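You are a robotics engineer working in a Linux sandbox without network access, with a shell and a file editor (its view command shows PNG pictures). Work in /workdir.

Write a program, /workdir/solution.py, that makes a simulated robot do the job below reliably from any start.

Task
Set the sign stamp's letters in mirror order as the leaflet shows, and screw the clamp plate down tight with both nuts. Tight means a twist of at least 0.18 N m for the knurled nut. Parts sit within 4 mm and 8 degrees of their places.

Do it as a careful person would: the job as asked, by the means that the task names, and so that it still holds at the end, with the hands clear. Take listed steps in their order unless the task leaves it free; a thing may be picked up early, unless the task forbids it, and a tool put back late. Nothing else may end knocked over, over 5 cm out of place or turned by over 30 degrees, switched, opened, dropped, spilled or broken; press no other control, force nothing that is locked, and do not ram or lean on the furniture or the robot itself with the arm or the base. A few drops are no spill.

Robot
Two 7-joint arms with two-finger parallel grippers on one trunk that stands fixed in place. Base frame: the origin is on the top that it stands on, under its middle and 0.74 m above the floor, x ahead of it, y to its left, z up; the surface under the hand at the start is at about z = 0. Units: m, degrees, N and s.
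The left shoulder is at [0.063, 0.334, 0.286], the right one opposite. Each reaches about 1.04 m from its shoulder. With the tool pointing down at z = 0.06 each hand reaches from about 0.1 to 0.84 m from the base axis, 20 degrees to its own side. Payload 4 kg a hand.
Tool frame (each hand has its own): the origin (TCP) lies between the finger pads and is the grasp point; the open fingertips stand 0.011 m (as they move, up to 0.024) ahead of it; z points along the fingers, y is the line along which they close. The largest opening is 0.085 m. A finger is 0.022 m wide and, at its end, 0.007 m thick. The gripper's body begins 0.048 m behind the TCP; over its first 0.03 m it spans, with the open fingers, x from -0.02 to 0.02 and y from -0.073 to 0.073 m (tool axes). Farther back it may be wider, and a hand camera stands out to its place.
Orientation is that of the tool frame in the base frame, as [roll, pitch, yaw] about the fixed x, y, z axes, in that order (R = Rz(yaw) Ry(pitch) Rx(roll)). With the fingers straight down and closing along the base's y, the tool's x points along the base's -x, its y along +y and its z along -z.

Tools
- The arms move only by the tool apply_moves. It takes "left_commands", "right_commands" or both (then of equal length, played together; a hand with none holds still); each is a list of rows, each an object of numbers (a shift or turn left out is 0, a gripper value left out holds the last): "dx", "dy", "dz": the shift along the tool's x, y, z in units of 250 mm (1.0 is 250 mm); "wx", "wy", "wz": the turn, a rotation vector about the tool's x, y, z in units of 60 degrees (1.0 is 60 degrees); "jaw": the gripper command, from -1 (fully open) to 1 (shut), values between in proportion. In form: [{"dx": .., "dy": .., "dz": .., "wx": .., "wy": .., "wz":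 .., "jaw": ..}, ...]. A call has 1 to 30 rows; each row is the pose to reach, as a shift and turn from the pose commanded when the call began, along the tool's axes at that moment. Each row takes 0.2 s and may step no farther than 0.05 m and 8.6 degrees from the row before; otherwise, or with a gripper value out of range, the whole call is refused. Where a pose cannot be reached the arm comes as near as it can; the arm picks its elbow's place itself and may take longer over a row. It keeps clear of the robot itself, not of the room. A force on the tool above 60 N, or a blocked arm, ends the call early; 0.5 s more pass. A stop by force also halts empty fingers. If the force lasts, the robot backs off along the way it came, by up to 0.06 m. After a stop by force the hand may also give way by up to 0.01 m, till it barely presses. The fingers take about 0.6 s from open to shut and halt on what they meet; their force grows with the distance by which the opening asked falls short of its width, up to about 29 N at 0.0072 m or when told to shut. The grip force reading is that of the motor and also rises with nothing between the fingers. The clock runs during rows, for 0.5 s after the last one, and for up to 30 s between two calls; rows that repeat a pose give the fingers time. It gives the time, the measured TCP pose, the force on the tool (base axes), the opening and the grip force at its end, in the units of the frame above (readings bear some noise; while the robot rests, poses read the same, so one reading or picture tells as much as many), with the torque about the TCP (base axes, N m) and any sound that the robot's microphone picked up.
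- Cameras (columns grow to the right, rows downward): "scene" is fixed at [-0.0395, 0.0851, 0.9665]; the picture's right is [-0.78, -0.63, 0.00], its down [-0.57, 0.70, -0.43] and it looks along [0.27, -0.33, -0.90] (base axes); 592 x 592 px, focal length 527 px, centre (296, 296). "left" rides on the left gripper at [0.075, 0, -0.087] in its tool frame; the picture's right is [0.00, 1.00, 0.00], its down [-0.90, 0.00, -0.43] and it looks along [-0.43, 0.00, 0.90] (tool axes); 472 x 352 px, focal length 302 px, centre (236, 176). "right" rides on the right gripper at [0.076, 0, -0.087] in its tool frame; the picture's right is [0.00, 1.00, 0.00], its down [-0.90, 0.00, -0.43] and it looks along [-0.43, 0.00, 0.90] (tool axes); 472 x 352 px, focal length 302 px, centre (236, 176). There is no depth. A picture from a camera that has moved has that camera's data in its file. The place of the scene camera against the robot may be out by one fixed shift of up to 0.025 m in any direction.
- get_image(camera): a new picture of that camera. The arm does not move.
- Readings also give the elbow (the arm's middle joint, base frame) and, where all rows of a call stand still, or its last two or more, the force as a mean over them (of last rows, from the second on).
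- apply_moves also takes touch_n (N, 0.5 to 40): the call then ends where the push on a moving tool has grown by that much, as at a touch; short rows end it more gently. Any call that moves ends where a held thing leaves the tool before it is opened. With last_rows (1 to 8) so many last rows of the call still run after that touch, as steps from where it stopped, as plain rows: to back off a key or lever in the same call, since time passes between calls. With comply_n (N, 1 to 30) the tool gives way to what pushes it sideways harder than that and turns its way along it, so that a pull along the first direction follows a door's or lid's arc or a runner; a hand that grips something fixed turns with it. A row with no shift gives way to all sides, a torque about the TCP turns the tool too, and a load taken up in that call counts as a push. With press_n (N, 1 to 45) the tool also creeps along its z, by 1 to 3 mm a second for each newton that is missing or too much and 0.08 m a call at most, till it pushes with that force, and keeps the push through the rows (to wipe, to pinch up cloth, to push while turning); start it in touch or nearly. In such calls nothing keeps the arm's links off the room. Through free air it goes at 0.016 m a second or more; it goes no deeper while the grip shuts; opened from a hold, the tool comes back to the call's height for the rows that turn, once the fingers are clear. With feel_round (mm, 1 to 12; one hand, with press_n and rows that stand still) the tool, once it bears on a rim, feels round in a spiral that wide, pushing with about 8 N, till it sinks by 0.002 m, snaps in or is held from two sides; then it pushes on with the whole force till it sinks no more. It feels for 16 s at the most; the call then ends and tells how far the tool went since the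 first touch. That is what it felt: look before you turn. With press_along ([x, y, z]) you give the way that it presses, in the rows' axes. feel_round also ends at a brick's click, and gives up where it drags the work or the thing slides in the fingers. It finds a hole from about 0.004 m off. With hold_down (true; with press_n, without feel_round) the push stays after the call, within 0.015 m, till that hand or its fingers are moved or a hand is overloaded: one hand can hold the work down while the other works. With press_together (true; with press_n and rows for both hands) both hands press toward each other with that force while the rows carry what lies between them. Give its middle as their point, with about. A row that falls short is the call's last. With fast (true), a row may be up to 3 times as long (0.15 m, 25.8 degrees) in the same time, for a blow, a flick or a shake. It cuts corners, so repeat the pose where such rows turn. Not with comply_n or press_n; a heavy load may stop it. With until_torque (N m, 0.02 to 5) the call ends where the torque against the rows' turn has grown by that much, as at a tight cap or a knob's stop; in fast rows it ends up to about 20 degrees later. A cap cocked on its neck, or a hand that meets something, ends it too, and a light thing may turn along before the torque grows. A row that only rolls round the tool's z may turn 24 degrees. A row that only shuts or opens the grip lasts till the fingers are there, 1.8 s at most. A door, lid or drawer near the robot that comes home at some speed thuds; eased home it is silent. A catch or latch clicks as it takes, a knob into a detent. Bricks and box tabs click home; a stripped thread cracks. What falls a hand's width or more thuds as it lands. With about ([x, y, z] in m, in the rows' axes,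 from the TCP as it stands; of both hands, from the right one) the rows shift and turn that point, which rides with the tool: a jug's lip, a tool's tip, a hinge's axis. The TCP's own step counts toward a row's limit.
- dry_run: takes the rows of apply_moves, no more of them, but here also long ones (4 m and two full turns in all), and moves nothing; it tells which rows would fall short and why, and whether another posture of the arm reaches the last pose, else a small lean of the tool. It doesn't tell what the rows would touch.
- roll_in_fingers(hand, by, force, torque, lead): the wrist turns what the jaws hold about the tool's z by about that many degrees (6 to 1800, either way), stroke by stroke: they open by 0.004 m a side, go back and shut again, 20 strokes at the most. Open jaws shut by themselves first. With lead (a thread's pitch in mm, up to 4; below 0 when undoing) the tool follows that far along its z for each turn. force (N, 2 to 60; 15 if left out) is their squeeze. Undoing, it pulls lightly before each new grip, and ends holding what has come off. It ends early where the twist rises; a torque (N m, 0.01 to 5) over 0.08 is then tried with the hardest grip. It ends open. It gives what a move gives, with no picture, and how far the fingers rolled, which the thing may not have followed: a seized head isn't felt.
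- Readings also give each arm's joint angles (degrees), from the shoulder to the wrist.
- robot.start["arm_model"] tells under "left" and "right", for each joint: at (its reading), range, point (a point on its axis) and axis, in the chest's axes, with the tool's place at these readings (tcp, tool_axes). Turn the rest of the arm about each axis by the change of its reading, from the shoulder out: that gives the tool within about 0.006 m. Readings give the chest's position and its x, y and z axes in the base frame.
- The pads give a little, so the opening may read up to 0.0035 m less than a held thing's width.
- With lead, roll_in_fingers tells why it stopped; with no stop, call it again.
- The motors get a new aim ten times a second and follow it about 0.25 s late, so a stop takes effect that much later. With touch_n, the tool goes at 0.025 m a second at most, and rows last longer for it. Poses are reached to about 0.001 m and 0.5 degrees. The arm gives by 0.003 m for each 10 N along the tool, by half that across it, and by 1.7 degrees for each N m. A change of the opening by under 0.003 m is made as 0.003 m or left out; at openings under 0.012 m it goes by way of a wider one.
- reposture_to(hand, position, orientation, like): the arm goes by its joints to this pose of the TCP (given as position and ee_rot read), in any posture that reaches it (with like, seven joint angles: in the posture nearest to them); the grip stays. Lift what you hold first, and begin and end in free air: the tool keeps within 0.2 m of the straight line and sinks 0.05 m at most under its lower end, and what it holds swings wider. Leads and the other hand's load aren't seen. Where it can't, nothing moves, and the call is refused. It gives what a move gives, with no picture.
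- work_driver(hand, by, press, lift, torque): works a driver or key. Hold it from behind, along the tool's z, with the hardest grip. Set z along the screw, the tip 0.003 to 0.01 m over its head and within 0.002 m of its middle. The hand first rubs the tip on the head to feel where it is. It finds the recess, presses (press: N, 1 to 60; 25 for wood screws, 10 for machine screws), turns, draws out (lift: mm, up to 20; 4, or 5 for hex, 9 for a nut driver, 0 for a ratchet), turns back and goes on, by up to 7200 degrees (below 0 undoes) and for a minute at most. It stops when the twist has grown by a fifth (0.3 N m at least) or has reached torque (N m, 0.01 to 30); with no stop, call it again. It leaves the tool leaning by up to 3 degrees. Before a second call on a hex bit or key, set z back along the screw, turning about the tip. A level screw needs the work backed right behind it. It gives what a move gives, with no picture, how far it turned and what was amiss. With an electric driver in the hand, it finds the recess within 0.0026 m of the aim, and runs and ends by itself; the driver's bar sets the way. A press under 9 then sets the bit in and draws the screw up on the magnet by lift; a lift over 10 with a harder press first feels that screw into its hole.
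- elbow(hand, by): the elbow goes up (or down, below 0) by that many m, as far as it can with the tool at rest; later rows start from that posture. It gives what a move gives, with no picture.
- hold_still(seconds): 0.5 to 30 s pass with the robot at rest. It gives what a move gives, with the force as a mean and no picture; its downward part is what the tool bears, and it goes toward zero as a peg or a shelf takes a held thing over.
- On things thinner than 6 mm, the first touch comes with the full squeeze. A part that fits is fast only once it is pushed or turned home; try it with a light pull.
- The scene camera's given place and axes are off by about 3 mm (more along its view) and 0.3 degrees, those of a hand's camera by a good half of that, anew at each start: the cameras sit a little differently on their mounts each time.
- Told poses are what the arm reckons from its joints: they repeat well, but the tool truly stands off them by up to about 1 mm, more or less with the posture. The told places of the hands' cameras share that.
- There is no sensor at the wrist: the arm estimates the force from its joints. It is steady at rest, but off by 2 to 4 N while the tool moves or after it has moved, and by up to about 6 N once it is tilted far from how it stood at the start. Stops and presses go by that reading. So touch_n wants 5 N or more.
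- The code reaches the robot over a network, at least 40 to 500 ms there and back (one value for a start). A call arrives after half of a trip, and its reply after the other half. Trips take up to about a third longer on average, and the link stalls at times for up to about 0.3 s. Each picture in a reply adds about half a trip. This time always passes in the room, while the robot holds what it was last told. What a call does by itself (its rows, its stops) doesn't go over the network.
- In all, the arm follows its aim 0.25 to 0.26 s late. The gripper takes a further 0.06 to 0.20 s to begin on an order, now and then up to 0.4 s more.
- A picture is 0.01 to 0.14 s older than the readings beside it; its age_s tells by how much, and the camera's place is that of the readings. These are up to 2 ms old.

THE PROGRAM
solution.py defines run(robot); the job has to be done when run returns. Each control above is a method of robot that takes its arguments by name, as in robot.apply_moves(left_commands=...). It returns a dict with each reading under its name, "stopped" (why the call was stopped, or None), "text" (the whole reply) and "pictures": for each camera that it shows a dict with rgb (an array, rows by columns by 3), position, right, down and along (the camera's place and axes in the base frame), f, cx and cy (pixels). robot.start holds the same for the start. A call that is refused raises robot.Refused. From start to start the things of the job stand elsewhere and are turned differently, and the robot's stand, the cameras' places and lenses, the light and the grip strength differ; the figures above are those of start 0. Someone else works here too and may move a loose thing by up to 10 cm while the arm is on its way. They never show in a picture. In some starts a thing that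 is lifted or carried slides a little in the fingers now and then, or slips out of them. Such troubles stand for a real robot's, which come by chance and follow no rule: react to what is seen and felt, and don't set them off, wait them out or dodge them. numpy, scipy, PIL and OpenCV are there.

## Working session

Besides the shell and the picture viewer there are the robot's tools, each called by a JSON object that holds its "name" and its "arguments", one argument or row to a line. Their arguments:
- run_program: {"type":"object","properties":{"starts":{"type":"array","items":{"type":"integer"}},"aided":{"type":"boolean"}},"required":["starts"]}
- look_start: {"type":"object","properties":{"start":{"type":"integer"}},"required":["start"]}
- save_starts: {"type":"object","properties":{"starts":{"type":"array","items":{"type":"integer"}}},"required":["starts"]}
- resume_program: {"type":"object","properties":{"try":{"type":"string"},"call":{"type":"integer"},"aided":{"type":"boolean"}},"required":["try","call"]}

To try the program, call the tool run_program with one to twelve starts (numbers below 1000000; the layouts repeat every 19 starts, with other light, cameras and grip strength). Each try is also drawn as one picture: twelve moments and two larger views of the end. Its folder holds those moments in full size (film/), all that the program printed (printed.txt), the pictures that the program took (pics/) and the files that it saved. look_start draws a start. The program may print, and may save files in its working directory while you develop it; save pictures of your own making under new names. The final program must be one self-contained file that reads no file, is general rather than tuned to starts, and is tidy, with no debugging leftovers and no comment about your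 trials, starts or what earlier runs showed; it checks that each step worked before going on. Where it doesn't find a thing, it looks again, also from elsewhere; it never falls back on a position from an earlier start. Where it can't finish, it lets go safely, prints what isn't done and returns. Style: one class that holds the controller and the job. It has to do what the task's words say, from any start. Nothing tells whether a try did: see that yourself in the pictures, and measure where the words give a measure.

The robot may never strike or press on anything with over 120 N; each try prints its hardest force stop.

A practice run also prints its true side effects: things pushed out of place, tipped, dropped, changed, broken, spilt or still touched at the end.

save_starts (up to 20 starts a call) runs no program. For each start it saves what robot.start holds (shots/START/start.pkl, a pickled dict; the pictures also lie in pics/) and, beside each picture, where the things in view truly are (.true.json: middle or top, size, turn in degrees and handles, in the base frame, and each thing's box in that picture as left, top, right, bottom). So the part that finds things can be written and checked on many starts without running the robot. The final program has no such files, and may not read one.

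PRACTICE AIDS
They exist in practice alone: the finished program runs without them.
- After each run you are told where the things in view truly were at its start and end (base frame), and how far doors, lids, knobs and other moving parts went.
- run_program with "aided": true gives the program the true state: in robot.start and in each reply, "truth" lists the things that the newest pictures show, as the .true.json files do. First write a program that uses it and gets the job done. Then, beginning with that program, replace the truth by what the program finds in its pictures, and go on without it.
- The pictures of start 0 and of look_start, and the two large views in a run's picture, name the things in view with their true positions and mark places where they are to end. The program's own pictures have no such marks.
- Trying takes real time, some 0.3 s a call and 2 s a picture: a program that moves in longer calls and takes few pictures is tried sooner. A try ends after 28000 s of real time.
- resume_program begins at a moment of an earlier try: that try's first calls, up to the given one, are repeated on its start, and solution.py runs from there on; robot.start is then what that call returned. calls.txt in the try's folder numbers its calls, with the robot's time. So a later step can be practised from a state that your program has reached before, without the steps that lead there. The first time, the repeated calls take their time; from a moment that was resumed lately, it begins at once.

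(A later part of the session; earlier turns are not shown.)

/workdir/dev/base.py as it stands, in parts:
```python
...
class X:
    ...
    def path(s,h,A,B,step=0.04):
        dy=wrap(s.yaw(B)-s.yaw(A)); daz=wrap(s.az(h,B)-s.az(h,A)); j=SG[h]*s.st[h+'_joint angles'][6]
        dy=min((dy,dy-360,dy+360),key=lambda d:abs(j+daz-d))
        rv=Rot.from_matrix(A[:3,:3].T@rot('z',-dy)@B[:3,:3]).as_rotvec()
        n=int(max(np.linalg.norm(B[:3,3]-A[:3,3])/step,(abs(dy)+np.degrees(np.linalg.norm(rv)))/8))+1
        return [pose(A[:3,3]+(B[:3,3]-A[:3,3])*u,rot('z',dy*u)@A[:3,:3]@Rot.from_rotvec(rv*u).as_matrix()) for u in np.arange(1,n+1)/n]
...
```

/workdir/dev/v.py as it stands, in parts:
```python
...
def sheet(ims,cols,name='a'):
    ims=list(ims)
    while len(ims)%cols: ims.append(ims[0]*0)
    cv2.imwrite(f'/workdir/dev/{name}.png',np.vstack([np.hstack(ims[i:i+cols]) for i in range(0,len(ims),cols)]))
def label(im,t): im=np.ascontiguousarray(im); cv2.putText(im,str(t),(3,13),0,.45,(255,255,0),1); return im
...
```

```bash
cd /workdir && cat src/40_grasp.py; cat dev/dbg.py
```

```text
    # ---------------------------------------------------------------- taking things and putting them down

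    @staticmethod
    def grip(height, spin, aside=0.0):
        """An upright thing's pose in the tool frame when the middle of the pads lies at this height on it."""
        return inv(shift(aside, 0, height) @ turn("z", spin) @ DOWN @ shift(z=-PAD))

    def fitting_grips(self, thing):
        """The grips in which a thing can go to its place on the bed."""
        if thing.kind == "nut":
            return [self.grip(0.0145, spin) for spin in range(0, 360, 30)]
        if thing.kind == "stamp":
            return [self.grip(0.029, spin, aside=0.004) for spin in (0, 180)]
        return [self.grip(0.001 * (thing.pose[2, 3] < 0.004), spin) for spin in (0, 180)]

    def any_grips(self, thing):
        """Grips on a stamp or nut however it lies: along a level axis, leaning or not, with the fingers clear of its floor."""
        kind, pose = thing.kind, thing.pose
        floor = pose[2, 3] - self.settled(kind, pose)[2, 3]
        clearances = (0.0015, 0.008) if kind == "stamp" and floor > 0.005 else (0.0015,)
        stances = [(lean, 0) for lean in (0, 20, -20, 35, -35, 48, -48)] + [(0, 0.004), (0, -0.004)]
        for (axis, height), side, (lean, aside) in itertools.product(AXES[kind], (1, -1), stances):
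            across, over_foot = side * pose[:3, :3] @ axis, kind == "stamp" and axis[1] and pose[2, 2] < -0.3
            if abs(across[2]) < 0.5 and not over_foot:
                ahead, tool = unit(across * across[2] - [0, 0, 1]), shift(*pose[:3, 3] + height * pose[:3, 2])
                tool[:3, :3] = np.c_[np.cross(across, ahead), across, ahead]
                tool = tool @ turn("y", lean) @ shift(aside, 0, -PAD)
                lowest = self.lowest_finger(tool, self.width(kind, inv(tool) @ pose))
                for rise in {max(floor + clearance - lowest, 0) for clearance in clearances}:
                    yield inv(shift(*ahead * rise / ahead[2]) @ tool) @ pose

    @staticmethod
    def width(kind, grip):
        """How wide a thing is between the pads."""
        if kind == "stamp":
            return (STAMP_WIDTH, STAMP_DEPTH, STAMP_TOP)[abs(grip[1, :3]).argmax()]
        return PLATE_WIDTH if kind == "plate" else 2 * NUT_RADIUS - 0.001

    @staticmethod
    def awry(kind, pose):
        """How many quarter turns a part lies from upright; a nut has no upside."""
        return round(min(lean_of(pose), 180 - lean_of(pose) if kind == "nut" else 180) / 90)

    def resting(self, kind, grip):
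        """The most upright lie in which a part in this grip can be put down, high enough for the fingers to clear the table."""
        lies = [turn("x", angle) for angle in (0, 180, 90, -90)] + [turn("y", angle) for angle in (90, -90)]
        lie = self.settled(kind, min(lies, key=lambda lie: (max(lean_of(lie @ inv(grip) @ DOWN), 54), self.awry(kind, lie))))
        return shift(z=max(0.001 - self.lowest_finger(lie @ inv(grip), self.width(kind, grip)), 0)) @ lie

    def room(self, hand, pose, back, balls, ignore):
        """The least gap on a straight move between a tool pose and another; negative if the arm cannot make it."""
        poses = self.line(back, pose, 0.012)
        return self.gaps(hand, poses, balls, ignore).min() if self.attainable(hand, np.array([back, *poses])) else -1.0

    def ways(self, thing, slot=None):
        """The ways of taking a thing, each with its cost; with a slot, only those that get it there."""
        kind, on_bed = thing.kind, [self.bed, *self.known(state=("set",))]
        flips = (0, 180) if slot and thing.glyph in SAME_UPSIDE_DOWN else (0,)
        grips = self.fitting_grips(thing) if slot or kind == "plate" else self.any_grips(thing)
        ignore = [thing, *self.known("rest", ("fixed",))] if kind == "plate" else [thing]
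        for hand, flip, grip in itertools.product(sorted(self.calibrated), flips, grips):
            grasp = thing.pose @ turn("z", flip) @ inv(grip)
            hover, width = grasp @ shift(z=-HOVER[kind]), self.width(kind, grip)
            if any(hand == barred[0] and self.alike(hover, barred[1]) for barred in self.barred):
                continue
            opening = min(width + 0.014, FULL_OPENING)
            balls = self.hand_balls(opening)
            gap = self.room(hand, grasp, hover, balls, ignore)
            if gap > 0:  # the shut fingers must not catch a neighbour, nor the hover lie among clutter
                gap = min(gap, self.gaps(hand, [grasp], self.hand_balls(width - 0.002), ignore)[0] + 0.001)
                gap *= self.gaps(hand, [hover], balls, ignore)[0] > 0.002
            if slot and kind != "nut" and gap > 0:
                goal = self.bed.pose @ slot.place @ inv(grip)
                gap = min(gap, self.room(hand, goal, shift(z=0.07) @ goal, balls, [thing, *on_bed]))
            if gap > (0.002 if slot and kind != "plate" else 0.0):
                step, awry = to_vector(inv(self.tool(hand)) @ hover), self.awry(kind, self.resting(kind, grip))
                cost = norm(step[:3]) + norm(step[3:]) / 600 + 0.3 * (hand in self.parked) + 0.1 * self.cramped(hand)
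                cost += lean_of(grasp @ DOWN) / 100 + 0.3 * (grasp[2, 0] < -0.1) + 100 * max(0.008 - gap, 0) + 1.5 * awry
                strain = max(self.to_polar(hand, grasp)[1] - 0.6, 0)
                cost += 10 * strain + 2 * (kind == "nut" and self.cramped(hand)) - 1.2 * self.in_view(hand, thing, hover)
                yield SimpleNamespace(thing=thing, hand=hand, grip=grip, flip=flip, grasp=grasp, hover=hover,
                                      opening=opening, awry=awry, strain=strain, direct=slot is not None, cost=cost)

    @staticmethod
    def alike(first, second):
        step = to_vector(inv(first) @ second)
        return norm(step[:3]) < 0.012 and norm(step[3:]) < 16

    def in_view(self, hand, thing, hover):
        """Whether the hand stands at this hover and has just seen the thing from there."""
        return self.latest is not None and thing.seen_in == self.latest.number and self.alike(self.tool(hand), hover)

    def holds(self, hand):
        """Whether the hand still has its load; a lost one is struck off, to be sought again."""
        load = self.held[hand]
        if load is not None and abs(self.opening(hand) - self.width(load.kind, load.grip)) > 0.006:
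            self.forget(load)
            self.held[hand] = None
        return self.held[hand] is not None

    def take(self, way):
        """Goes down from the hover, shuts the fingers on the thing and comes back with it."""
        hand, thing = way.hand, way.thing
        self.straight(hand, way.grasp @ shift(z=-0.04), opening=way.opening)
        self.straight(hand, way.grasp, stride=0.004, touch_n=TOUCH + 2)
        if norm(self.tool(hand)[:3, 3] - way.grasp[:3, 3]) < 0.004:
            thing.grip = way.grip.copy()
            thing.grip[[0, 2], 3] = (inv(self.tool(hand)) @ thing.pose)[[0, 2], 3]
            self.set_jaw(hand, 0.0)
            thing.state, thing.hand, self.held[hand] = "held", hand, thing
            if self.holds(hand):
                self.lift(hand, 0.012, stride=0.006)
            else:
                self.set_jaw(hand, way.opening)
        else:
            self.forget(thing)
        self.straight(hand, way.hover, stride=0.015)
        return self.holds(hand)

    def go_for(self, things, slot=None):
        """Goes to look at the handiest of these things, or takes it if it is in view; gives the way once it is taken."""
        ways = [way for thing in things for way in self.ways(thing, slot)] or [way for thing in things for way in self.ways(thing)]
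        way = min(ways, key=lambda way: way.cost, default=None)
        if way is None:
            self.barred = []
            self.misses.append(things[0].pose)
            self.nudge(things[0])
            return None
        if self.in_view(way.hand, way.thing, way.hover):
            if self.take(way):
                self.barred = []
                return way
            self.misses.append(way.thing.pose)
        elif self.travel(way.hand, way.hover, way.opening, way.grasp):
            if self.observe(way.hand).number == way.thing.seen_in:
                return None
            self.misses.append(way.thing.pose)
            self.forget(way.thing)
        self.barred.append((way.hand, way.hover))
        return None

    def pushes(self, thing):
        """Level pushes with the shut fingertips that would take a thing to where it can be gripped, each with its cost."""
        pose, middle, balls = thing.pose, self.middle(thing.kind, thing.pose), self.hand_balls(0.0)
        for ahead in np.c_[circle(1, 12), np.zeros(12)]:
            thing.pose = shift(*0.05 * ahead) @ pose
            costs = [way.cost for way in self.ways(thing)]
            thing.pose, track = pose, self.line(shift(*middle), shift(*middle + 0.05 * ahead), 0.01)
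            for hand, lean, roll in itertools.product(sorted(self.calibrated), (0, 25, 45), (0, 90, -90, 170)) if costs else ():
                tool = flat(*middle[:2], self.to_polar(hand, shift(*middle) @ DOWN)[0]) @ turn("y", lean) @ turn("z", roll)
                tool = tool @ DOWN @ shift(z=-self.fingertip(0.0))
                tool = shift(z=0.003 - self.lowest_finger(tool, 0.0)) @ tool
                start, end = shift(*-0.04 * ahead) @ tool, shift(*0.025 * ahead) @ tool
                gap = min(self.room(hand, start, shift(z=0.06) @ start, balls, ()), self.room(hand, end, start, balls, [thing]),
                          self.gaps(hand, track, np.array([(0, 0, 0, 0.011)]), [thing]).min())
                if gap > 0.002:
                    yield SimpleNamespace(hand=hand, start=start, end=end, cost=min(costs) + lean / 100 + 100 * max(0.008 - gap, 0))

    def nudge(self, thing):
        """Takes another look at a thing that cannot be gripped, and pushes it a little way over the table."""
        seen = any(self.observe(hand).number == thing.seen_in for hand in itertools.islice(self.overlook(thing.pose), 3))
        if seen and thing.kind != "plate" and thing.pose[2, 3] < self.settled(thing.kind, thing.pose)[2, 3] + 0.005:
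            for push in sorted(self.pushes(thing), key=lambda push: push.cost)[:4]:
                if self.travel(push.hand, shift(z=0.06) @ push.start, 0.0, push.start):
                    if not self.straight(push.hand, push.start, stride=0.004, touch_n=TOUCH):
                        self.straight(push.hand, push.end, stride=0.004, touch_n=TOUCH + 2)
                    self.lift(push.hand, 0.06, stride=0.015)
                    break
        self.forget(thing)

    def measure_grip(self, view, hand):
        """Finds from a picture how the load really sits in the fingers, where it may have slid or swung."""
        load, tool = self.held[hand], self.tool(hand)
        closing, pads = abs(load.grip[1, :3]), shift(z=PAD)
        slid, swung = (np.r_[0.002 - 0.0015 * closing, 0.3 + swing * closing] for swing in (0.2, 3))
        pose, support, _ = self.fit([view], load, tool @ load.grip, slid, (6, 4, 2.5, 1.5))
        moves = itertools.product((0, -0.005, 0.005), (0, 0.005, 0.01, -0.005, -0.01), (0, -10, 10, -22, 22))
        for x, z, swing in moves if support < 0.7 else [(0, 0, 0)]:
            guess = tool @ pads @ shift(x, 0, z) @ turn("y", swing) @ inv(pads) @ load.grip
            other, its_support, _ = self.fit([view], load, guess, swung, (8, 5, 3, 2, 1.5))
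            if its_support > support + 0.05:
                pose, support = other, its_support
        if support > 0.45:
            load.grip = inv(tool) @ pose
        return support > 0.45

    def lower(self, hand, pose, beyond=0.001):
        """Lowers the load to a pose till it touches; gives how far above the pose it stayed."""
        goal = pose @ inv(self.held[hand].grip)
        self.straight(hand, shift(z=-beyond) @ goal, stride=0.003, touch_n=TOUCH)
        return self.tool(hand)[2, 3] - goal[2, 3]

    def let_go(self, hand, play=0.007):
        """Opens the fingers a little and backs away along them."""
        load = self.held[hand]
        load.pose, load.state, self.held[hand] = self.pose_of(load), "loose", None
        self.set_jaw(hand, min(self.width(load.kind, load.grip) + play, FULL_OPENING))
        start = self.tool(hand)
        self.straight(hand, start @ shift(z=-0.03), stride=0.008)
        self.straight(hand, start @ shift(z=-HOVER[load.kind]))

    def serves(self, thing, slot):
        """Whether a thing could be taken on with ease from where it lies: to its slot, or at least to a more upright lie."""
        awry = self.awry(thing.kind, thing.pose)
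        return any(way.awry < max(awry, 1) and not way.strain for way in self.ways(thing, None if awry else slot))

    def clear_spots(self, hand, slot):
        """Poses for the load on the bare table, nearest first, from which it could be taken on."""
        load, here = self.held[hand], self.tool(hand)
        balls = np.vstack([self.hand_balls(self.width(load.kind, load.grip) + 0.014), self.load_balls(load.kind, load.grip)])
        lie, across = self.resting(load.kind, load.grip), turn("z", 90)
        lie = turn("z", yaw_of(here @ across) - yaw_of(lie @ inv(load.grip) @ across)) @ lie
        bare = ndimage.binary_erosion(self.seen_free[..., 0], np.ones((7, 7) if load.kind != "plate" else (13, 13)))
        spots = MAP_POINTS[::2, ::2, 0][bare[::2, ::2]] * [1, 1, 0]
        for spot in spots[np.argsort(norm(spots - here[:3, 3], axis=1) + 0.5 * norm(spots - self.bed.pose[:3, 3], axis=1))]:
            if self.lonely(shift(*spot), 0.07):
                for spin in (0, 45, -45, 90, -90, 180):
                    pose = flat(*spot[:2], spin) @ lie
                    goal, there = pose @ inv(load.grip), SimpleNamespace(**dict(vars(load), pose=pose, state="loose"))
                    if self.room(hand, goal, goal @ shift(z=-0.06), balls, ()) > 0.007 and self.serves(there, slot):
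                        yield pose
                        break

    def lonely(self, pose, distance):
        return all(apart(pose, thing.pose) > distance for thing in self.known(state=("loose", "stray")))

    def put_aside(self, hand, slot=None):
        """Puts the load down on a clear spot of the table, as upright as the grip allows."""
        load = self.held[hand]
        for pose in itertools.islice(self.clear_spots(hand, slot), 6):
            goal = pose @ inv(load.grip)
            arrived = self.travel(hand, shift(z=0.06) @ goal, onward=goal)
            if not self.holds(hand):
                return
            if arrived:
                self.measure_grip(self.observe(hand), hand)
                if self.lonely(pose, 0.06):
                    self.straight(hand, shift(z=0.025) @ pose @ inv(load.grip))
                    self.lower(hand, pose, 0.003)
                    if self.holds(hand):
                        self.let_go(hand, 0.012)
                        if hasattr(load, "sights") or lean_of(load.pose) > 10 or self.observe(hand).number != load.seen_in:
                            self.forget(load)
                    return
        raise RuntimeError(f"there is no clear spot for a {load.kind}")


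import pickle, time, traceback
np.set_printoptions(precision=2, suppress=True, linewidth=250)
def fmt(w):
    if isinstance(w,np.ndarray): return str(w.round(4 if abs(w).max()<1 else 2).tolist()) if w.shape!=(4,4) else 'P(%.4f %.4f %.4f y%.1f l%.1f)'%(*w[:3,3],yaw_of(w),min(lean_of(w),180-lean_of(w)))
    if isinstance(w,(float,np.floating)): return '%.4g'%w
    if isinstance(w,SimpleNamespace): return 'view%d'%w.number if hasattr(w,'told') else 'way(%s %s %s)'%(w.hand,fmt(w.thing),fmt(w.grasp)) if hasattr(w,'hover') else w.name if hasattr(w,'name') else '%s:%s:%s'%(w.kind,w.glyph,w.state)
    if isinstance(w,(list,tuple)): return '['+' '.join(map(fmt,w[:6]))+']'
    return '' if callable(w) else str(w)
class Dev(SignStamp):
    def __init__(s,robot):
        s.log=open('log.txt','w'); s.depth=0; s.pics=[]; s.snaps={}; super().__init__(robot)
    def trace(s,*w):
        s.log.write('%3d %6.1f %s%s\n'%(s.robot.n,s.state['t'],' '*s.depth,' '.join(map(fmt,w)))); s.log.flush()
    def view_of(s,cam,p):
        v=super().view_of(cam,p)
        q=dict(p); q['rgb']=cv2.imencode('.png',p['rgb'])[1]
        s.pics.append(dict(q,truth=s.robot.last_truth() if hasattr(s.robot,'last_truth') else None,hand=cam,number=v.number,state={k:x for k,x in s.state.items() if k not in('pictures','truth','text','arm_model')},mount=dict(s.mount),tint=dict(s.table_tint),things=[{k:x for k,x in vars(t).items() if k!='sights'} for t in s.things if t.state!='gone']))
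        return v
    def play(s,h,poses,opening=None,**o):
        r=super().play(h,poses,opening,**o)
        if r or set(o)-{'until_torque'}: 
            e=to_vector(inv(poses[-1])@s.tool(h))*[1e3,1e3,1e3,1,1,1]
            s.trace('play',h,len(poses),o,'err',e.round(1),'F',np.array(s.state[h+'_force']),'w',s.opening(h),r or '',{k:v for k,v in s.state.items() if not k.startswith(('left','right','chest')) and k not in('t','text','pictures','stopped','truth')} or '')
        return r
    def measure_grip(s,view,h):
        g=s.held[h].grip; r=super().measure_grip(view,h); l=s.held[h]
        s.trace('grip',view,r,(to_vector(inv(g)@l.grip)*[1e3,1e3,1e3,1,1,1]).round(1),'sup',s.last); return r
    def measure_bed(s,view):
        g=s.bed.pose; r=super().measure_bed(view)
        s.trace('bed',view,r,(to_vector(inv(g)@s.bed.pose)*[1e3,1e3,1e3,1,1,1]).round(1)[[0,1,5]],'sup',s.last); return r
    def fit(s,*a,**k):
        r=super().fit(*a,**k); s.last=r[1:]; return r
    def observe(s,h):
        v=super().observe(h); s.trace('observe',h,v,''.join(sorted((t.glyph or t.kind.lower())[0] for t in s.known())),*['STRAY %s %s n%d s%.2f f%.2f'%(t.kind,np.r_[s.middle(t.kind,t.pose).round(3),round(lean_of(t.pose))].tolist(),len(t.sights),t.support,t.filled) for t in s.known(state=('stray',))]); return v
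    def calibrate(s,h):
        super().calibrate(h); s.trace('mount',h,(to_vector(s.mount[h])*[1e3,1e3,1e3,1,1,1]).round(2),s.last,s.bed and s.bed.pose)
    def raise_elbow(s,h,a):
        t=s.state['t']; j=s.state[h+'_joint angles']; T=s.tool(h); super().raise_elbow(h,a)
        if s.state['t']>t: s.trace('elbow',h,'dt',s.state['t']-t,j[2],'->',s.state[h+'_joint angles'][2],'moved',norm(s.tool(h)[:3,3]-T[:3,3]),s.state['stopped'] or '')
    def can_follow(s,h,p):
        r=super().can_follow(h,p)
        if not r: s.trace('DRY FAIL',h,s.to_polar(h,s.tool(h)),s.to_polar(h,p[-1]))
        return r
    def step(s):
        import zlib
        d={k:v for k,v in vars(s).items() if k not in('robot','log','pics','state','bank','outlines','clutter','latest','snaps','numbers')}
        d['seen_free']=np.packbits(d['seen_free']); d['next']=len(s.pics); d['latest_n']=s.latest and s.latest.number; d['t']=s.state['t']
        s.snaps[s.robot.n]=zlib.compress(pickle.dumps(d),1); s.trace('STEP')
        return super().step()
    def restore(s,run,call):
        import zlib
        d=pickle.loads(zlib.decompress(pickle.load(open(f'/workdir/runs/{run}/snaps.pkl','rb'))[call]))
        d['seen_free']=np.unpackbits(d['seen_free']).reshape(MAP_SHAPE)>0
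        vars(s).update(d); s.numbers=itertools.count(1000); s.robot.n=call
        for x in s.slots: x.tries=min(x.tries,2)
        s.chart(s.look('left'))
    def fly(s,h,goal,*a,**k):
        r=super().fly(h,goal,*a,**k)
        if not r: s.trace('FLY FAIL',h,goal)
        return r
def wrapped(name):
    def f(s,*a,**k):
        s.trace(name,*a); s.depth+=1
        try: r=getattr(SignStamp,name)(s,*a,**k)
        finally: s.depth-=1
        if r is False: s.trace('FAILED',name)
        return r
    return f
for n in 'take put_aside park survey unwind reposture feel_in forget seat_stamp seat_plate seat_nut turn_down inspect look_round close_row unset withdraw nudge'.split(): setattr(Dev,n,wrapped(n))
class Tap:
    def __init__(s,r): s.r=r; s.t=r.start.get('truth'); s.n=0; s.sounds=[]
    def last_truth(s): return s.t
    def __getattr__(s,k):
        f=getattr(s.r,k)
        if k in('start','Refused'): return f
        def g(*a,**kw):
            s.n+=1; r=f(*a,**kw); s.t=r.get('truth') or s.t
            for line in r['text'].splitlines():
                if any(w in line for w in('sound','thud','crack','click','heard')): s.job.trace('SOUND',line[:200])
            return r
        return g
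def run(robot):
    robot=Tap(robot); s=robot.job=Dev(robot); c=time.process_time()
    try: s.run(); print('end t',s.state['t'],'cpu %.0f'%(time.process_time()-c))
    except Exception: s.trace(traceback.format_exc()); print(traceback.format_exc()[-600:])
    finally: pickle.dump(s.pics,open('views.pkl','wb')); pickle.dump(s.snaps,open('snaps.pkl','wb'))
```

```bash
cd /workdir && cat dev/lg.sh dev/ev.sh; cat dev/v.py; grep -n "seat_plate" runs/025_start11/log.txt | head; awk '$1>=360 && $1<=400' runs/025_start11/log.txt | cut -c1-220
```

```text
#!/bin/bash
# lg.sh RUN [from] [count] : condensed log
grep -vE "STEP|elbow|park |stroke|touch_n.*[0-9]  $" runs/$1/log.txt | awk -v f=${2:-0} '$1>=f' | sed -E "s/stopped in row ([0-9]+) \(\w+ hand\): (.{30}).*/STOP \1 \2/" | cut -c1-${4:-170} | head -${3:-80}
#!/bin/bash
# ev.sh RUN... : notable events
for r in "$@"; do echo "== $r"; grep -E "forget|FAIL|nudge|unset|STRAY|SOUND|left the tool|blocked|feel_in|put_aside|close_row|survey|Error|sits.* (0\.[0-5]|0\.6[0-4])[0-9]* [0-9]+ " runs/$r/log.txt | grep -v "observe" | sed -E "s/stopped in row ([0-9]+) \(\w+ hand\): (.{30}).*/STOP \1 \2/; s/ +/ /g; s/\{\} err.*STOP/STOP/" | cut -c1-${W:-110} | head -${N:-25}; done
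import sys,pickle,cv2,numpy as np
sys.path.insert(0,'/workdir/dev')
from job import *
np.set_printoptions(precision=3,suppress=True,linewidth=200)
NS=SimpleNamespace
def load(run): 
    V=pickle.load(open(f'/workdir/runs/{run}/views.pkl','rb'))
    for v in V: v['rgb']=cv2.imdecode(v['rgb'],1)
    return V
class Fake:
    def __init__(s,st): s.start=st
def at(V,i,things=True):
    """job + view in the state of picture i"""
    v=V[i]; J=SignStamp(Fake(v['state'])); J.mount=dict(v['mount']); J.table_tint=dict(v['tint'])
    if things:
        J.things=[NS(**t) for t in v['things']]
        for t in J.things:
            if t.kind in('bed','plate','leaflet'): setattr(J,t.kind,t)
            if t.state=='held': J.held[t.hand]=t
    w=J.view_of(v['hand'],v); w.rgb=v['rgb']; return J,w
def full(V,i):
    """like at, with the slots linked and the chart replayed"""
    J,w=at(V,i); J.calibrated=set(SIDE)
    for t in J.things:
        if hasattr(t,'slot'): t.slot=next(q for q in J.slots if np.allclose(q.place,t.slot.place))
    for k in range(i+1):
        K,u=at(V,k); K.seen_free,K.explained=J.seen_free,J.explained
        if k==0:
            for h in SIDE: J.roomy+=list(carry(K.tool(h),K.hand_balls(FULL_OPENING)[:,:3])[:,:2])
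        K.roomy=J.roomy
        if k in(i,) or not any(K.held.values()): K.chart(u,2 if u.camera in SIDE else 14)
    J.clutter=K.clutter; return J,w
def sheet(ims,cols,name='a'):
    ims=list(ims)
    while len(ims)%cols: ims.append(ims[0]*0)
    cv2.imwrite(f'/workdir/dev/{name}.png',np.vstack([np.hstack(ims[i:i+cols]) for i in range(0,len(ims),cols)]))
def label(im,t): im=np.ascontiguousarray(im); cv2.putText(im,str(t),(3,13),0,.45,(255,255,0),1); return im
if __name__=='__main__':
    V=load(sys.argv[1]); sc=float(sys.argv[4])
    sheet([label(cv2.resize(V[i]['rgb'][...,::-1],(int(472*sc),int(352*sc)),interpolation=cv2.INTER_CUBIC),i) for i in eval(sys.argv[2])],int(sys.argv[3]))
241:363  515.8 seat_plate left the clamp plate
252:382  585.9 FAILED seat_plate
360  511.4  play left 11 {'touch_n': 8.0} err [-0.3, -0.5, -0.4, -0.1, -0.1, -0.1] F [0.1, -0.2, 4.0] w 0.0853  
363  515.8 seat_plate left the clamp plate
366  517.0  grip view66 True [0.0, -0.1, -0.0, -0.0, -0.0, 0.0] sup [0.917 264]
366  517.0  bed view66 True [0.3, -1.2, -0.3] sup [0.6086 189]
371  536.9  play left 72 {'touch_n': 9.0} err [0.1, -0.2, -0.2, -0.3, 0.1, 0.1] F [0.2, 0.3, 1.1] w 0.0821  
372  542.2  play left 24 {'touch_n': 9.0} err [-0.4, 0.2, -0.1, -0.3, 0.1, 0.1] F [-1.2, 0.4, 0.6] w 0.0821  
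376  568.5  play left 120 {'touch_n': 9.0} err [-0.9, -0.3, -3.4, -0.1, 0.1, 0.1] F [0.5, 3.9, 10.5] w 0.0821  
377  572.6  play left 24 {'touch_n': 9.0} err [-0.4, -0.1, -6.9, -0.3, 0.1, 0.1] F [-0.5, 0.5, 3.1] w 0.0821 stopped in row 18 (left hand): the force on the tool changed by as much as was asked; the commanded pose now li
379  583.3  play left 48 {'touch_n': 9.0} err [-0.4, -0.3, 0.0, 0.2, -0.1, 0.1] F [0.1, -0.6, 0.5] w 0.0821  
382  585.9  play left 3 {} err [-0.1, -0.2, -0.2, -0.2, 0.0, -0.5] F [1.7, 1.0, 2.2] w 0.0443 stopped in row 3 (left hand): the held thing left the tool; the commanded pose is now the measured one {'stopped in row 3 (lef
382  585.9  FLY FAIL left P(0.3846 0.0837 0.1064 y-89.4 l0.0)
382  585.9  forget plate:None:held
382  585.9 FAILED seat_plate
382  585.9 STEP
382  585.9 look_round
385  589.9  elbow left dt 1.6 -43.2 -> -20.1 moved 0.0003606 
386  589.9  observe left view67 nnp
386  589.9 STEP
386  589.9 inspect
389  592.8  elbow left dt 0.8 -22.8 -> -22.8 moved 0.0004583 
390  592.8  bed view68 True [-0.1, 0.8, 0.1] sup [0.7849 138]
393  597.4  bed view69 True [-0.1, -0.1, -0.1] sup [0.7172 183]
393  597.4  sits stamp G 2 2 0.9291 195 0.9699 [3.0, 0.2, -0.9, 0.5, -0.0, 0.5]
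393  597.4  sits stamp I 2 2 0.8313 157 0.9887 [2.1, 0.6, -1.2, 0.2, 1.2, 0.2]
393  597.4  sits stamp A 2 2 0.8698 200 0.9825 [2.8, 0.2, -1.1, -0.3, 0.0, 0.2]
393  597.4  sits stamp daisy 2 2 0.9292 198 0.9695 [0.9, 0.3, -1.2, -0.1, 0.4, -0.2]
393  597.4  sits stamp F 2 2 0.8457 201 0.9806 [2.8, 0.3, -1.1, -0.1, 0.5, 0.2]
393  597.4  sits stamp daisy 2 2 0.9085 149 0.9706 [3.3, 0.2, -1.0, -0.4, -0.6, -0.4]
393  597.4  sits stamp P 2 2 0.9327 212 0.9884 [3.7, 0.1, -0.9, -0.2, -0.2, -0.9]
393  597.4  sits stamp I 2 2 0.8511 157 0.9808 [3.4, 0.2, -1.2, -0.3, -0.7, -0.4]
393  597.4  sits stamp S 2 2 0.9753 242 0.9798 [2.1, -0.0, -0.9, 0.0, -0.9, -1.5]
393  597.4  sits stamp R 2 2 0.8557 200 0.9769 [2.7, 0.0, -0.9, -0.7, 0.2, -0.7]
393  597.4  sits stamp R 2 2 0.8784 194 0.978 [2.1, 0.7, -0.9, 0.4, 1.1, -0.1]
393  597.4  sits stamp N 2 2 0.865 214 0.9833 [3.1, 0.7, -1.0, 0.2, -0.4, 0.4]
393  597.4 STEP
393  597.4 nudge plate:None:loose
396  603.8  elbow left dt 1.4 -24.5 -> -5.6 moved 0.0001414 
397  603.8  observe left view70 nnp
397  603.8  forget plate:None:loose
397  603.8 STEP
397  603.8 look_round
400  605.0  observe left view71 nnp
400  605.0 STEP
400  605.0 inspect
```

```bash
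cd /workdir && python dev/v.py 025_start11 "[64,65,66,67,68,69]" 3 1
```

```text
(no output)
```

View /workdir/dev/a.png

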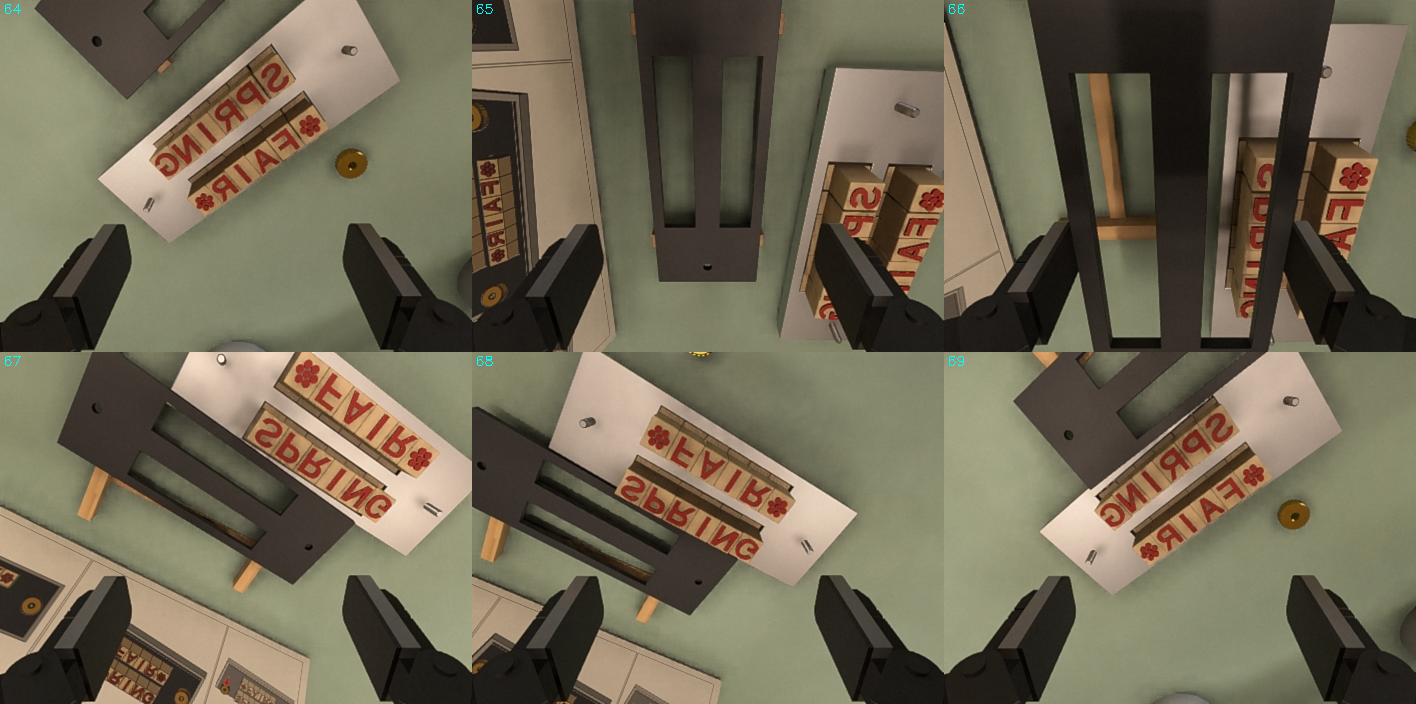

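```bash
cd /workdir && grep -nE "bed view|seat_nut|nut at|forget|take|put_aside|left the tool|seat_plate|sits" runs/025_start15/log.txt | awk -F: '{print $2 $3 $4}' | awk '$1>=330 && $1<=470' | cut -c1-200; ls runs/025_start15/pics | head -5; ls runs/025_start15/pics | wc -l; cat dev/t19.py
```

```text
332  561.4 bed view58 True [0.3, -0.3, 0.1] sup [0.8765 386]
332  561.4 sits plate None 1 1 0.9584 196 1 [-0.1, -0.2, -0.2, 0.2, 0.7, -0.1]
335  563.7 take way(right nutNoneloose P(0.4145 0.1585 0.0265 y90.0 l0.0))
340  571.7 seat_nut right the left nut
343  573.4  bed view60 False [0.0, 0.0, 0.0] sup [0.5257 183]
343  573.4 FAILED seat_nut
343  573.4 put_aside right the left nut
356  587.4  bed view63 True [-1.8, -0.2, -0.0] sup [0.7964 297]
359  592.4  bed view64 True [-0.0, 0.4, -0.1] sup [0.8259 373]
359  592.4  sits plate None 2 0 0.9575 281 1 [0.0, -0.1, 0.3, 0.2, 0.1, 0.0]
362  595.4 take way(right nutNoneloose P(0.2317 -0.0186 0.0265 y30.0 l0.0))
367  603.2 seat_nut right the left nut
370  606.6  bed view66 False [0.0, 0.0, 0.0] sup [0.5482 185]
370  606.6 FAILED seat_nut
370  606.6 put_aside right the left nut
383  620.3  bed view69 True [-0.1, -0.5, 0.0] sup [0.7971 306]
386  625.2  bed view70 True [0.3, 0.3, -0.0] sup [0.8587 327]
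386  625.2  sits plate None 2 0 0.9816 279 1 [-0.0, -0.1, 0.2, 0.2, 0.0, 0.0]
389  627.6 take way(right nutNoneloose P(0.3054 0.1321 0.0265 y60.0 l0.0))
394  635.2 seat_nut right the left nut
397  637.8  bed view72 False [0.0, 0.0, 0.0] sup [0.5401 186]
397  637.8 FAILED seat_nut
397  637.8 put_aside right the left nut
410  651.5  bed view75 True [-0.2, -0.4, 0.1] sup [0.8208 283]
413  656.6  bed view76 True [0.2, 0.5, -0.1] sup [0.8474 327]
413  656.6  sits plate None 2 0 0.9764 279 1 [-0.0, -0.1, 0.2, 0.2, 0.0, -0.0]
416  660.2 take way(right nutNoneloose P(0.3064 0.1309 0.0265 y60.0 l0.0))
421  668.3 seat_nut right the left nut
424  670.8  bed view78 True [5.9, 0.9, 0.2] sup [0.6871 181]
427  690.8  nut at [-0.0111, -0.0114, 0.0056]
431  693.5  bed view79 True [-1.0, -0.5, -0.2] sup [0.6014 188]
434  696.8  bed view80 True [-3.7, 0.3, -0.0] sup [0.7643 284]
436  700.8  nut at [-0.0003, -0.0008, 0.0057]
437  703.8  play right 7 {'press_n' 5.0} err [-0.9, -3.9, -12.8, 1.1, 0.3, -40.0] F [-2.5, 0.6, -0.3] w 0 stopped in row 6 (right hand) the held thing left the tool; the commanded pose is now the meas
437  703.8  forget nutNoneheld
437  703.8 FAILED seat_nut
445  711.4  bed view82 True [0.0, -0.2, -0.3] sup [0.9212 403]
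448  715.4  bed view83 True [-0.4, 0.6, 0.0] sup [0.8714 375]
448  715.4  sits plate None 2 0 0.9555 293 1 [0.2, -0.3, -0.3, 0.9, 0.1, -0.0]
451  718.2 take way(right nutNonestray P(0.3084 0.0700 0.0568 y61.1 l0.7))
456  726.7 put_aside right
464  734.6  forget nutNoneloose
000_left.json
000_left.png
000_right.json
000_right.png
000_scene.json
524
from v import *
import re
# bed measure against truth, for all 'bed view' lines; the guess is the logged one
for r in sys.argv[1:]:
    V=load(r); L=open(f'runs/{r}/log.txt').read(); E=[]
    for i in list(map(int,re.findall(r'bed view(\d+)',L)))[:60]:
        J,w=at(V,i); old=J.bed.pose; ok=J.measure_bed(w)
        B=[t for t in V[i]['truth'] if 'bed' in t['name']]
        if not B: continue
        e=(np.r_[J.bed.pose[:2,3]-B[0]['centre'][:2],0]@J.bed.pose[:3,:3])[:2]*1e3
        E.append([i,*e,*J.last,ok])
    E=np.array(E); print(r,'mean',E[:,1:3].mean(0),'sd',E[:,1:3].std(0),'min sup',E[:,3].min(),'min n',E[:,4].min(),'fails',(E[:,5]==0).sum())
    print('  worst',[(int(e[0]),round(e[1],1),round(e[2],1),round(e[3],2)) for e in E[np.argsort(-norm(E[:,1:3]-np.median(E[:,1:3],0),axis=1))[:6]].tolist()])
```

```bash
cd /workdir && ls runs/025_start15/pics | sed -n 7,12p; awk '$1>=421 && $1<=465' runs/025_start15/log.txt | cut -c1-250 | grep -v elbow; cat runs/025_start15/calls.txt | sed -n 435,440p | cut -c1-300; python - <<'E'
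import cv2,glob,numpy as np,sys
sys.path.insert(0,'dev')
from v import sheet,label
F=sorted(glob.glob('runs/025_start15/pics/*.png'))
print(len(F),F[58:62])
sheet([label(cv2.imread(F[i]),i) for i in (58,60,66,78,79,80)],3)
E
```

```text
010_left.json
010_left.png
013_left.json
013_left.png
017_left.json
017_left.png
421  668.3 seat_nut right the left nut
424  670.8  grip view78 True [-0.0, 0.1, 0.4, -0.0, 0.0, -0.0] sup [0.8806 67]
424  670.8  bed view78 True [5.9, 0.9, 0.2] sup [0.6871 181]
426  674.8  play right 5 {'touch_n': 6.0} err [0.0, -0.0, -8.1, -0.1, 0.2, -0.1] F [-2.2, 0.5, 2.1] w 0.0255 stopped in row 5 (right hand): the force on the tool changed by as much as was asked; the commanded pose now lies on the row's line, as far a
426  674.8  feel_in right 3
427  690.8   play right 2 {'press_n': 8.0, 'feel_round': 3} err [-15.6, -4.2, 6.4, -0.6, 0.2, -0.3] F [-0.2, 3.3, 9.6] w 0.0241  {'the right tool went since the first touch': [0.0037, -0.0157, -0.0067]}
427  690.8  nut at [-0.0111, -0.0114, 0.0056]
431  693.5  grip view79 True [0.1, 0.8, -0.3, 26.0, -13.8, 0.2] sup [0.3125 68]
431  693.5  bed view79 True [-1.0, -0.5, -0.2] sup [0.6014 188]
434  696.8  grip view80 True [0.1, -0.4, -0.2, 0.1, -0.0, 0.0] sup [0.8215 64]
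434  696.8  bed view80 True [-3.7, 0.3, -0.0] sup [0.7643 284]
436  700.8  play right 5 {'touch_n': 6.0} err [-1.5, 0.3, -1.0, 0.4, -0.2, -0.1] F [-1.0, -0.9, 3.8] w 0.0241  
436  700.8  nut at [-0.0003, -0.0008, 0.0057]
437  703.8  play right 7 {'press_n': 5.0} err [-0.9, -3.9, -12.8, 1.1, 0.3, -40.0] F [-2.5, 0.6, -0.3] w 0 stopped in row 6 (right hand): the held thing left the tool; the commanded pose is now the measured one {'stopped in row 6 (right hand)': 'the 
437  703.8  forget nut:None:held
437  703.8 FAILED seat_nut
437  703.8 STEP
437  703.8 look_round
441  708.4  observe right view81 n STRAY nut [0.308, 0.075, 0.029, 0.0] n1 s0.90 f0.83
441  708.4 STEP
441  708.4 inspect
445  711.4  bed view82 True [0.0, -0.2, -0.3] sup [0.9212 403]
448  715.4  bed view83 True [-0.4, 0.6, 0.0] sup [0.8714 375]
448  715.4  sits plate None 2 0 0.9555 293 1 [0.2, -0.3, -0.3, 0.9, 0.1, -0.0]
448  715.4 STEP
451  718.2 observe right view84 n STRAY nut [0.31, 0.074, 0.037, 5.0] n2 s0.87 f0.86
451  718.2 STEP
451  718.2 take way(right nut:None:stray P(0.3084 0.0700 0.0568 y61.1 l0.7))
453  723.2  play right 10 {'touch_n': 8.0} err [-0.6, 0.6, 0.0, -0.2, 0.2, 0.4] F [-2.7, 0.3, 2.3] w 0.0395  
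456  726.7 put_aside right
459  728.9  observe right view85 n
459  728.9  grip view85 True [0.7, -1.2, -1.3, 0.0, 0.0, -0.0] sup [0.7473 66]
461  731.2  play right 12 {'touch_n': 6.0} err [-2.6, -1.3, -34.5, -0.1, 0.2, 0.1] F [-1.3, 0.4, -4.3] w 0.0241 stopped in row 2 (right hand): the force on the tool changed by as much as was asked; the commanded pose now lies on the row's line, as fa
464  734.6  forget nut:None:loose
464  734.6 STEP
464  734.6 look_round
435 699.1 s apply_moves
436 700.8 s apply_moves
437 703.8 s apply_moves
438 703.9 s dry_run
439 707.1 s apply_moves
440 708.4 s elbow
262 ['runs/025_start15/pics/1164_left.png', 'runs/025_start15/pics/1167_left.png', 'runs/025_start15/pics/1171_left.png', 'runs/025_start15/pics/1174_left.png']
```

View /workdir/dev/a.png

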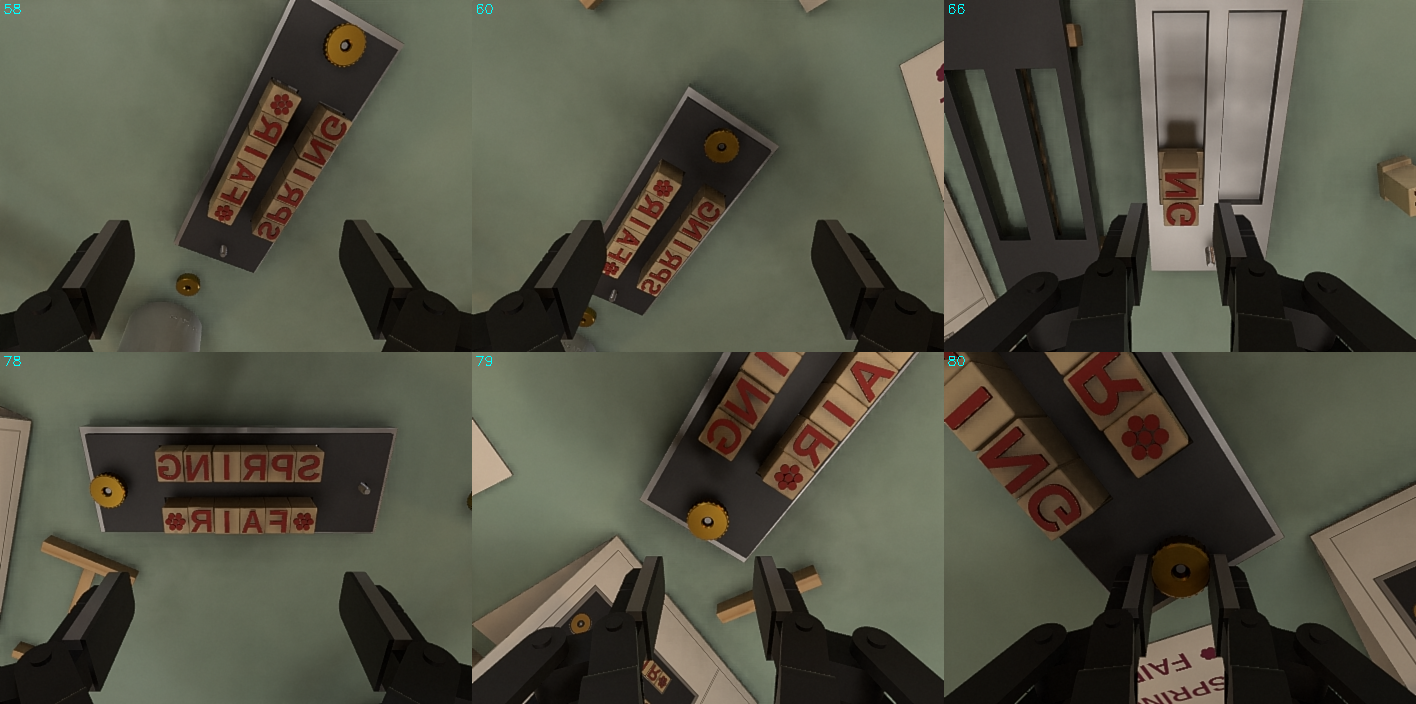

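```bash
cd /workdir && python - <<'E'
import cv2,glob,numpy as np,sys
sys.path.insert(0,'dev')
from v import sheet,label
sheet([label(cv2.imread(glob.glob(f'runs/025_start15/pics/{i}_*.png')[0]),i) for i in (343,370,424,431,434,441)],3)
E
cat runs/025_start15/pics/343_right.json | head -c 900; ls runs/025_start15/pics/343*
```

```text
Traceback (most recent call last):
  File "<stdin>", line 4, in <module>
IndexError: list index out of range
cat: runs/025_start15/pics/343_right.json: No such file or directory
ls: cannot access 'runs/025_start15/pics/343*': No such file or directory
```

View /workdir/dev/a.png

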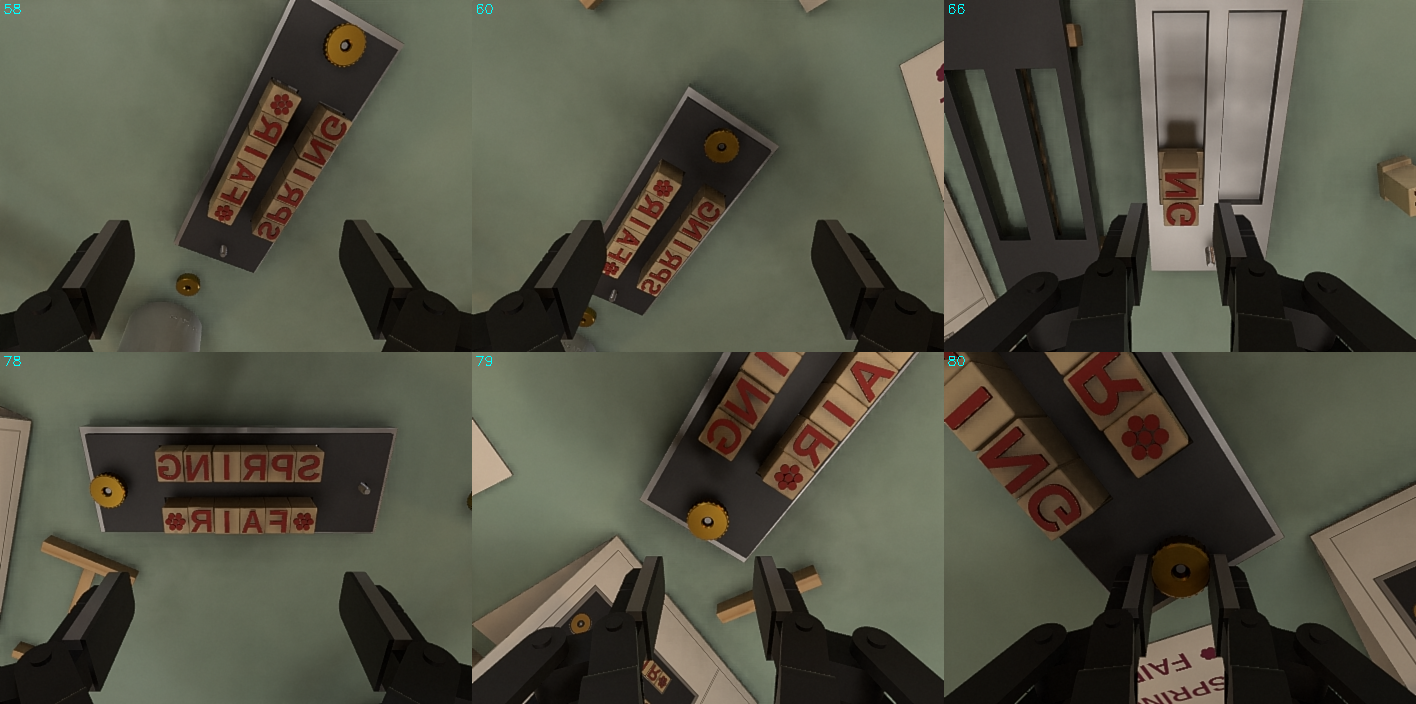

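```bash
cd /workdir && ls runs/025_start15/pics | grep png | sed 's/_.*//' | sort -n | awk '$1>325 && $1<450' | tr '\n' ' '; awk '$1>=338 && $1<=346' runs/025_start15/calls.txt
```

```text
332 341 345 348 351 359 378 381 389 392 398 402 406 409 417 420 426 431 434 437 445 448 338 569.0 s apply_moves
339 570.2 s apply_moves
340 571.7 s apply_moves
341 571.8 s dry_run
342 573.4 s apply_moves
343 573.5 s get_image
344 574.6 s dry_run
345 576.6 s apply_moves
346 576.7 s get_image
```

```bash
cd /workdir && python - <<'E'
import cv2,glob,numpy as np,sys,os
sys.path.insert(0,'dev')
from v import sheet,label
F=sorted(glob.glob('runs/025_start15/pics/*.png'),key=lambda f:int(os.path.basename(f).split('_')[0]))
I=(60,66,78,79,80,81)
print([F[i] for i in I])
sheet([label(cv2.imread(F[i]),i) for i in I],3)
E
```

```text
['runs/025_start15/pics/389_right.png', 'runs/025_start15/pics/417_right.png', 'runs/025_start15/pics/473_right.png', 'runs/025_start15/pics/481_right.png', 'runs/025_start15/pics/484_right.png', 'runs/025_start15/pics/491_right.png']
```

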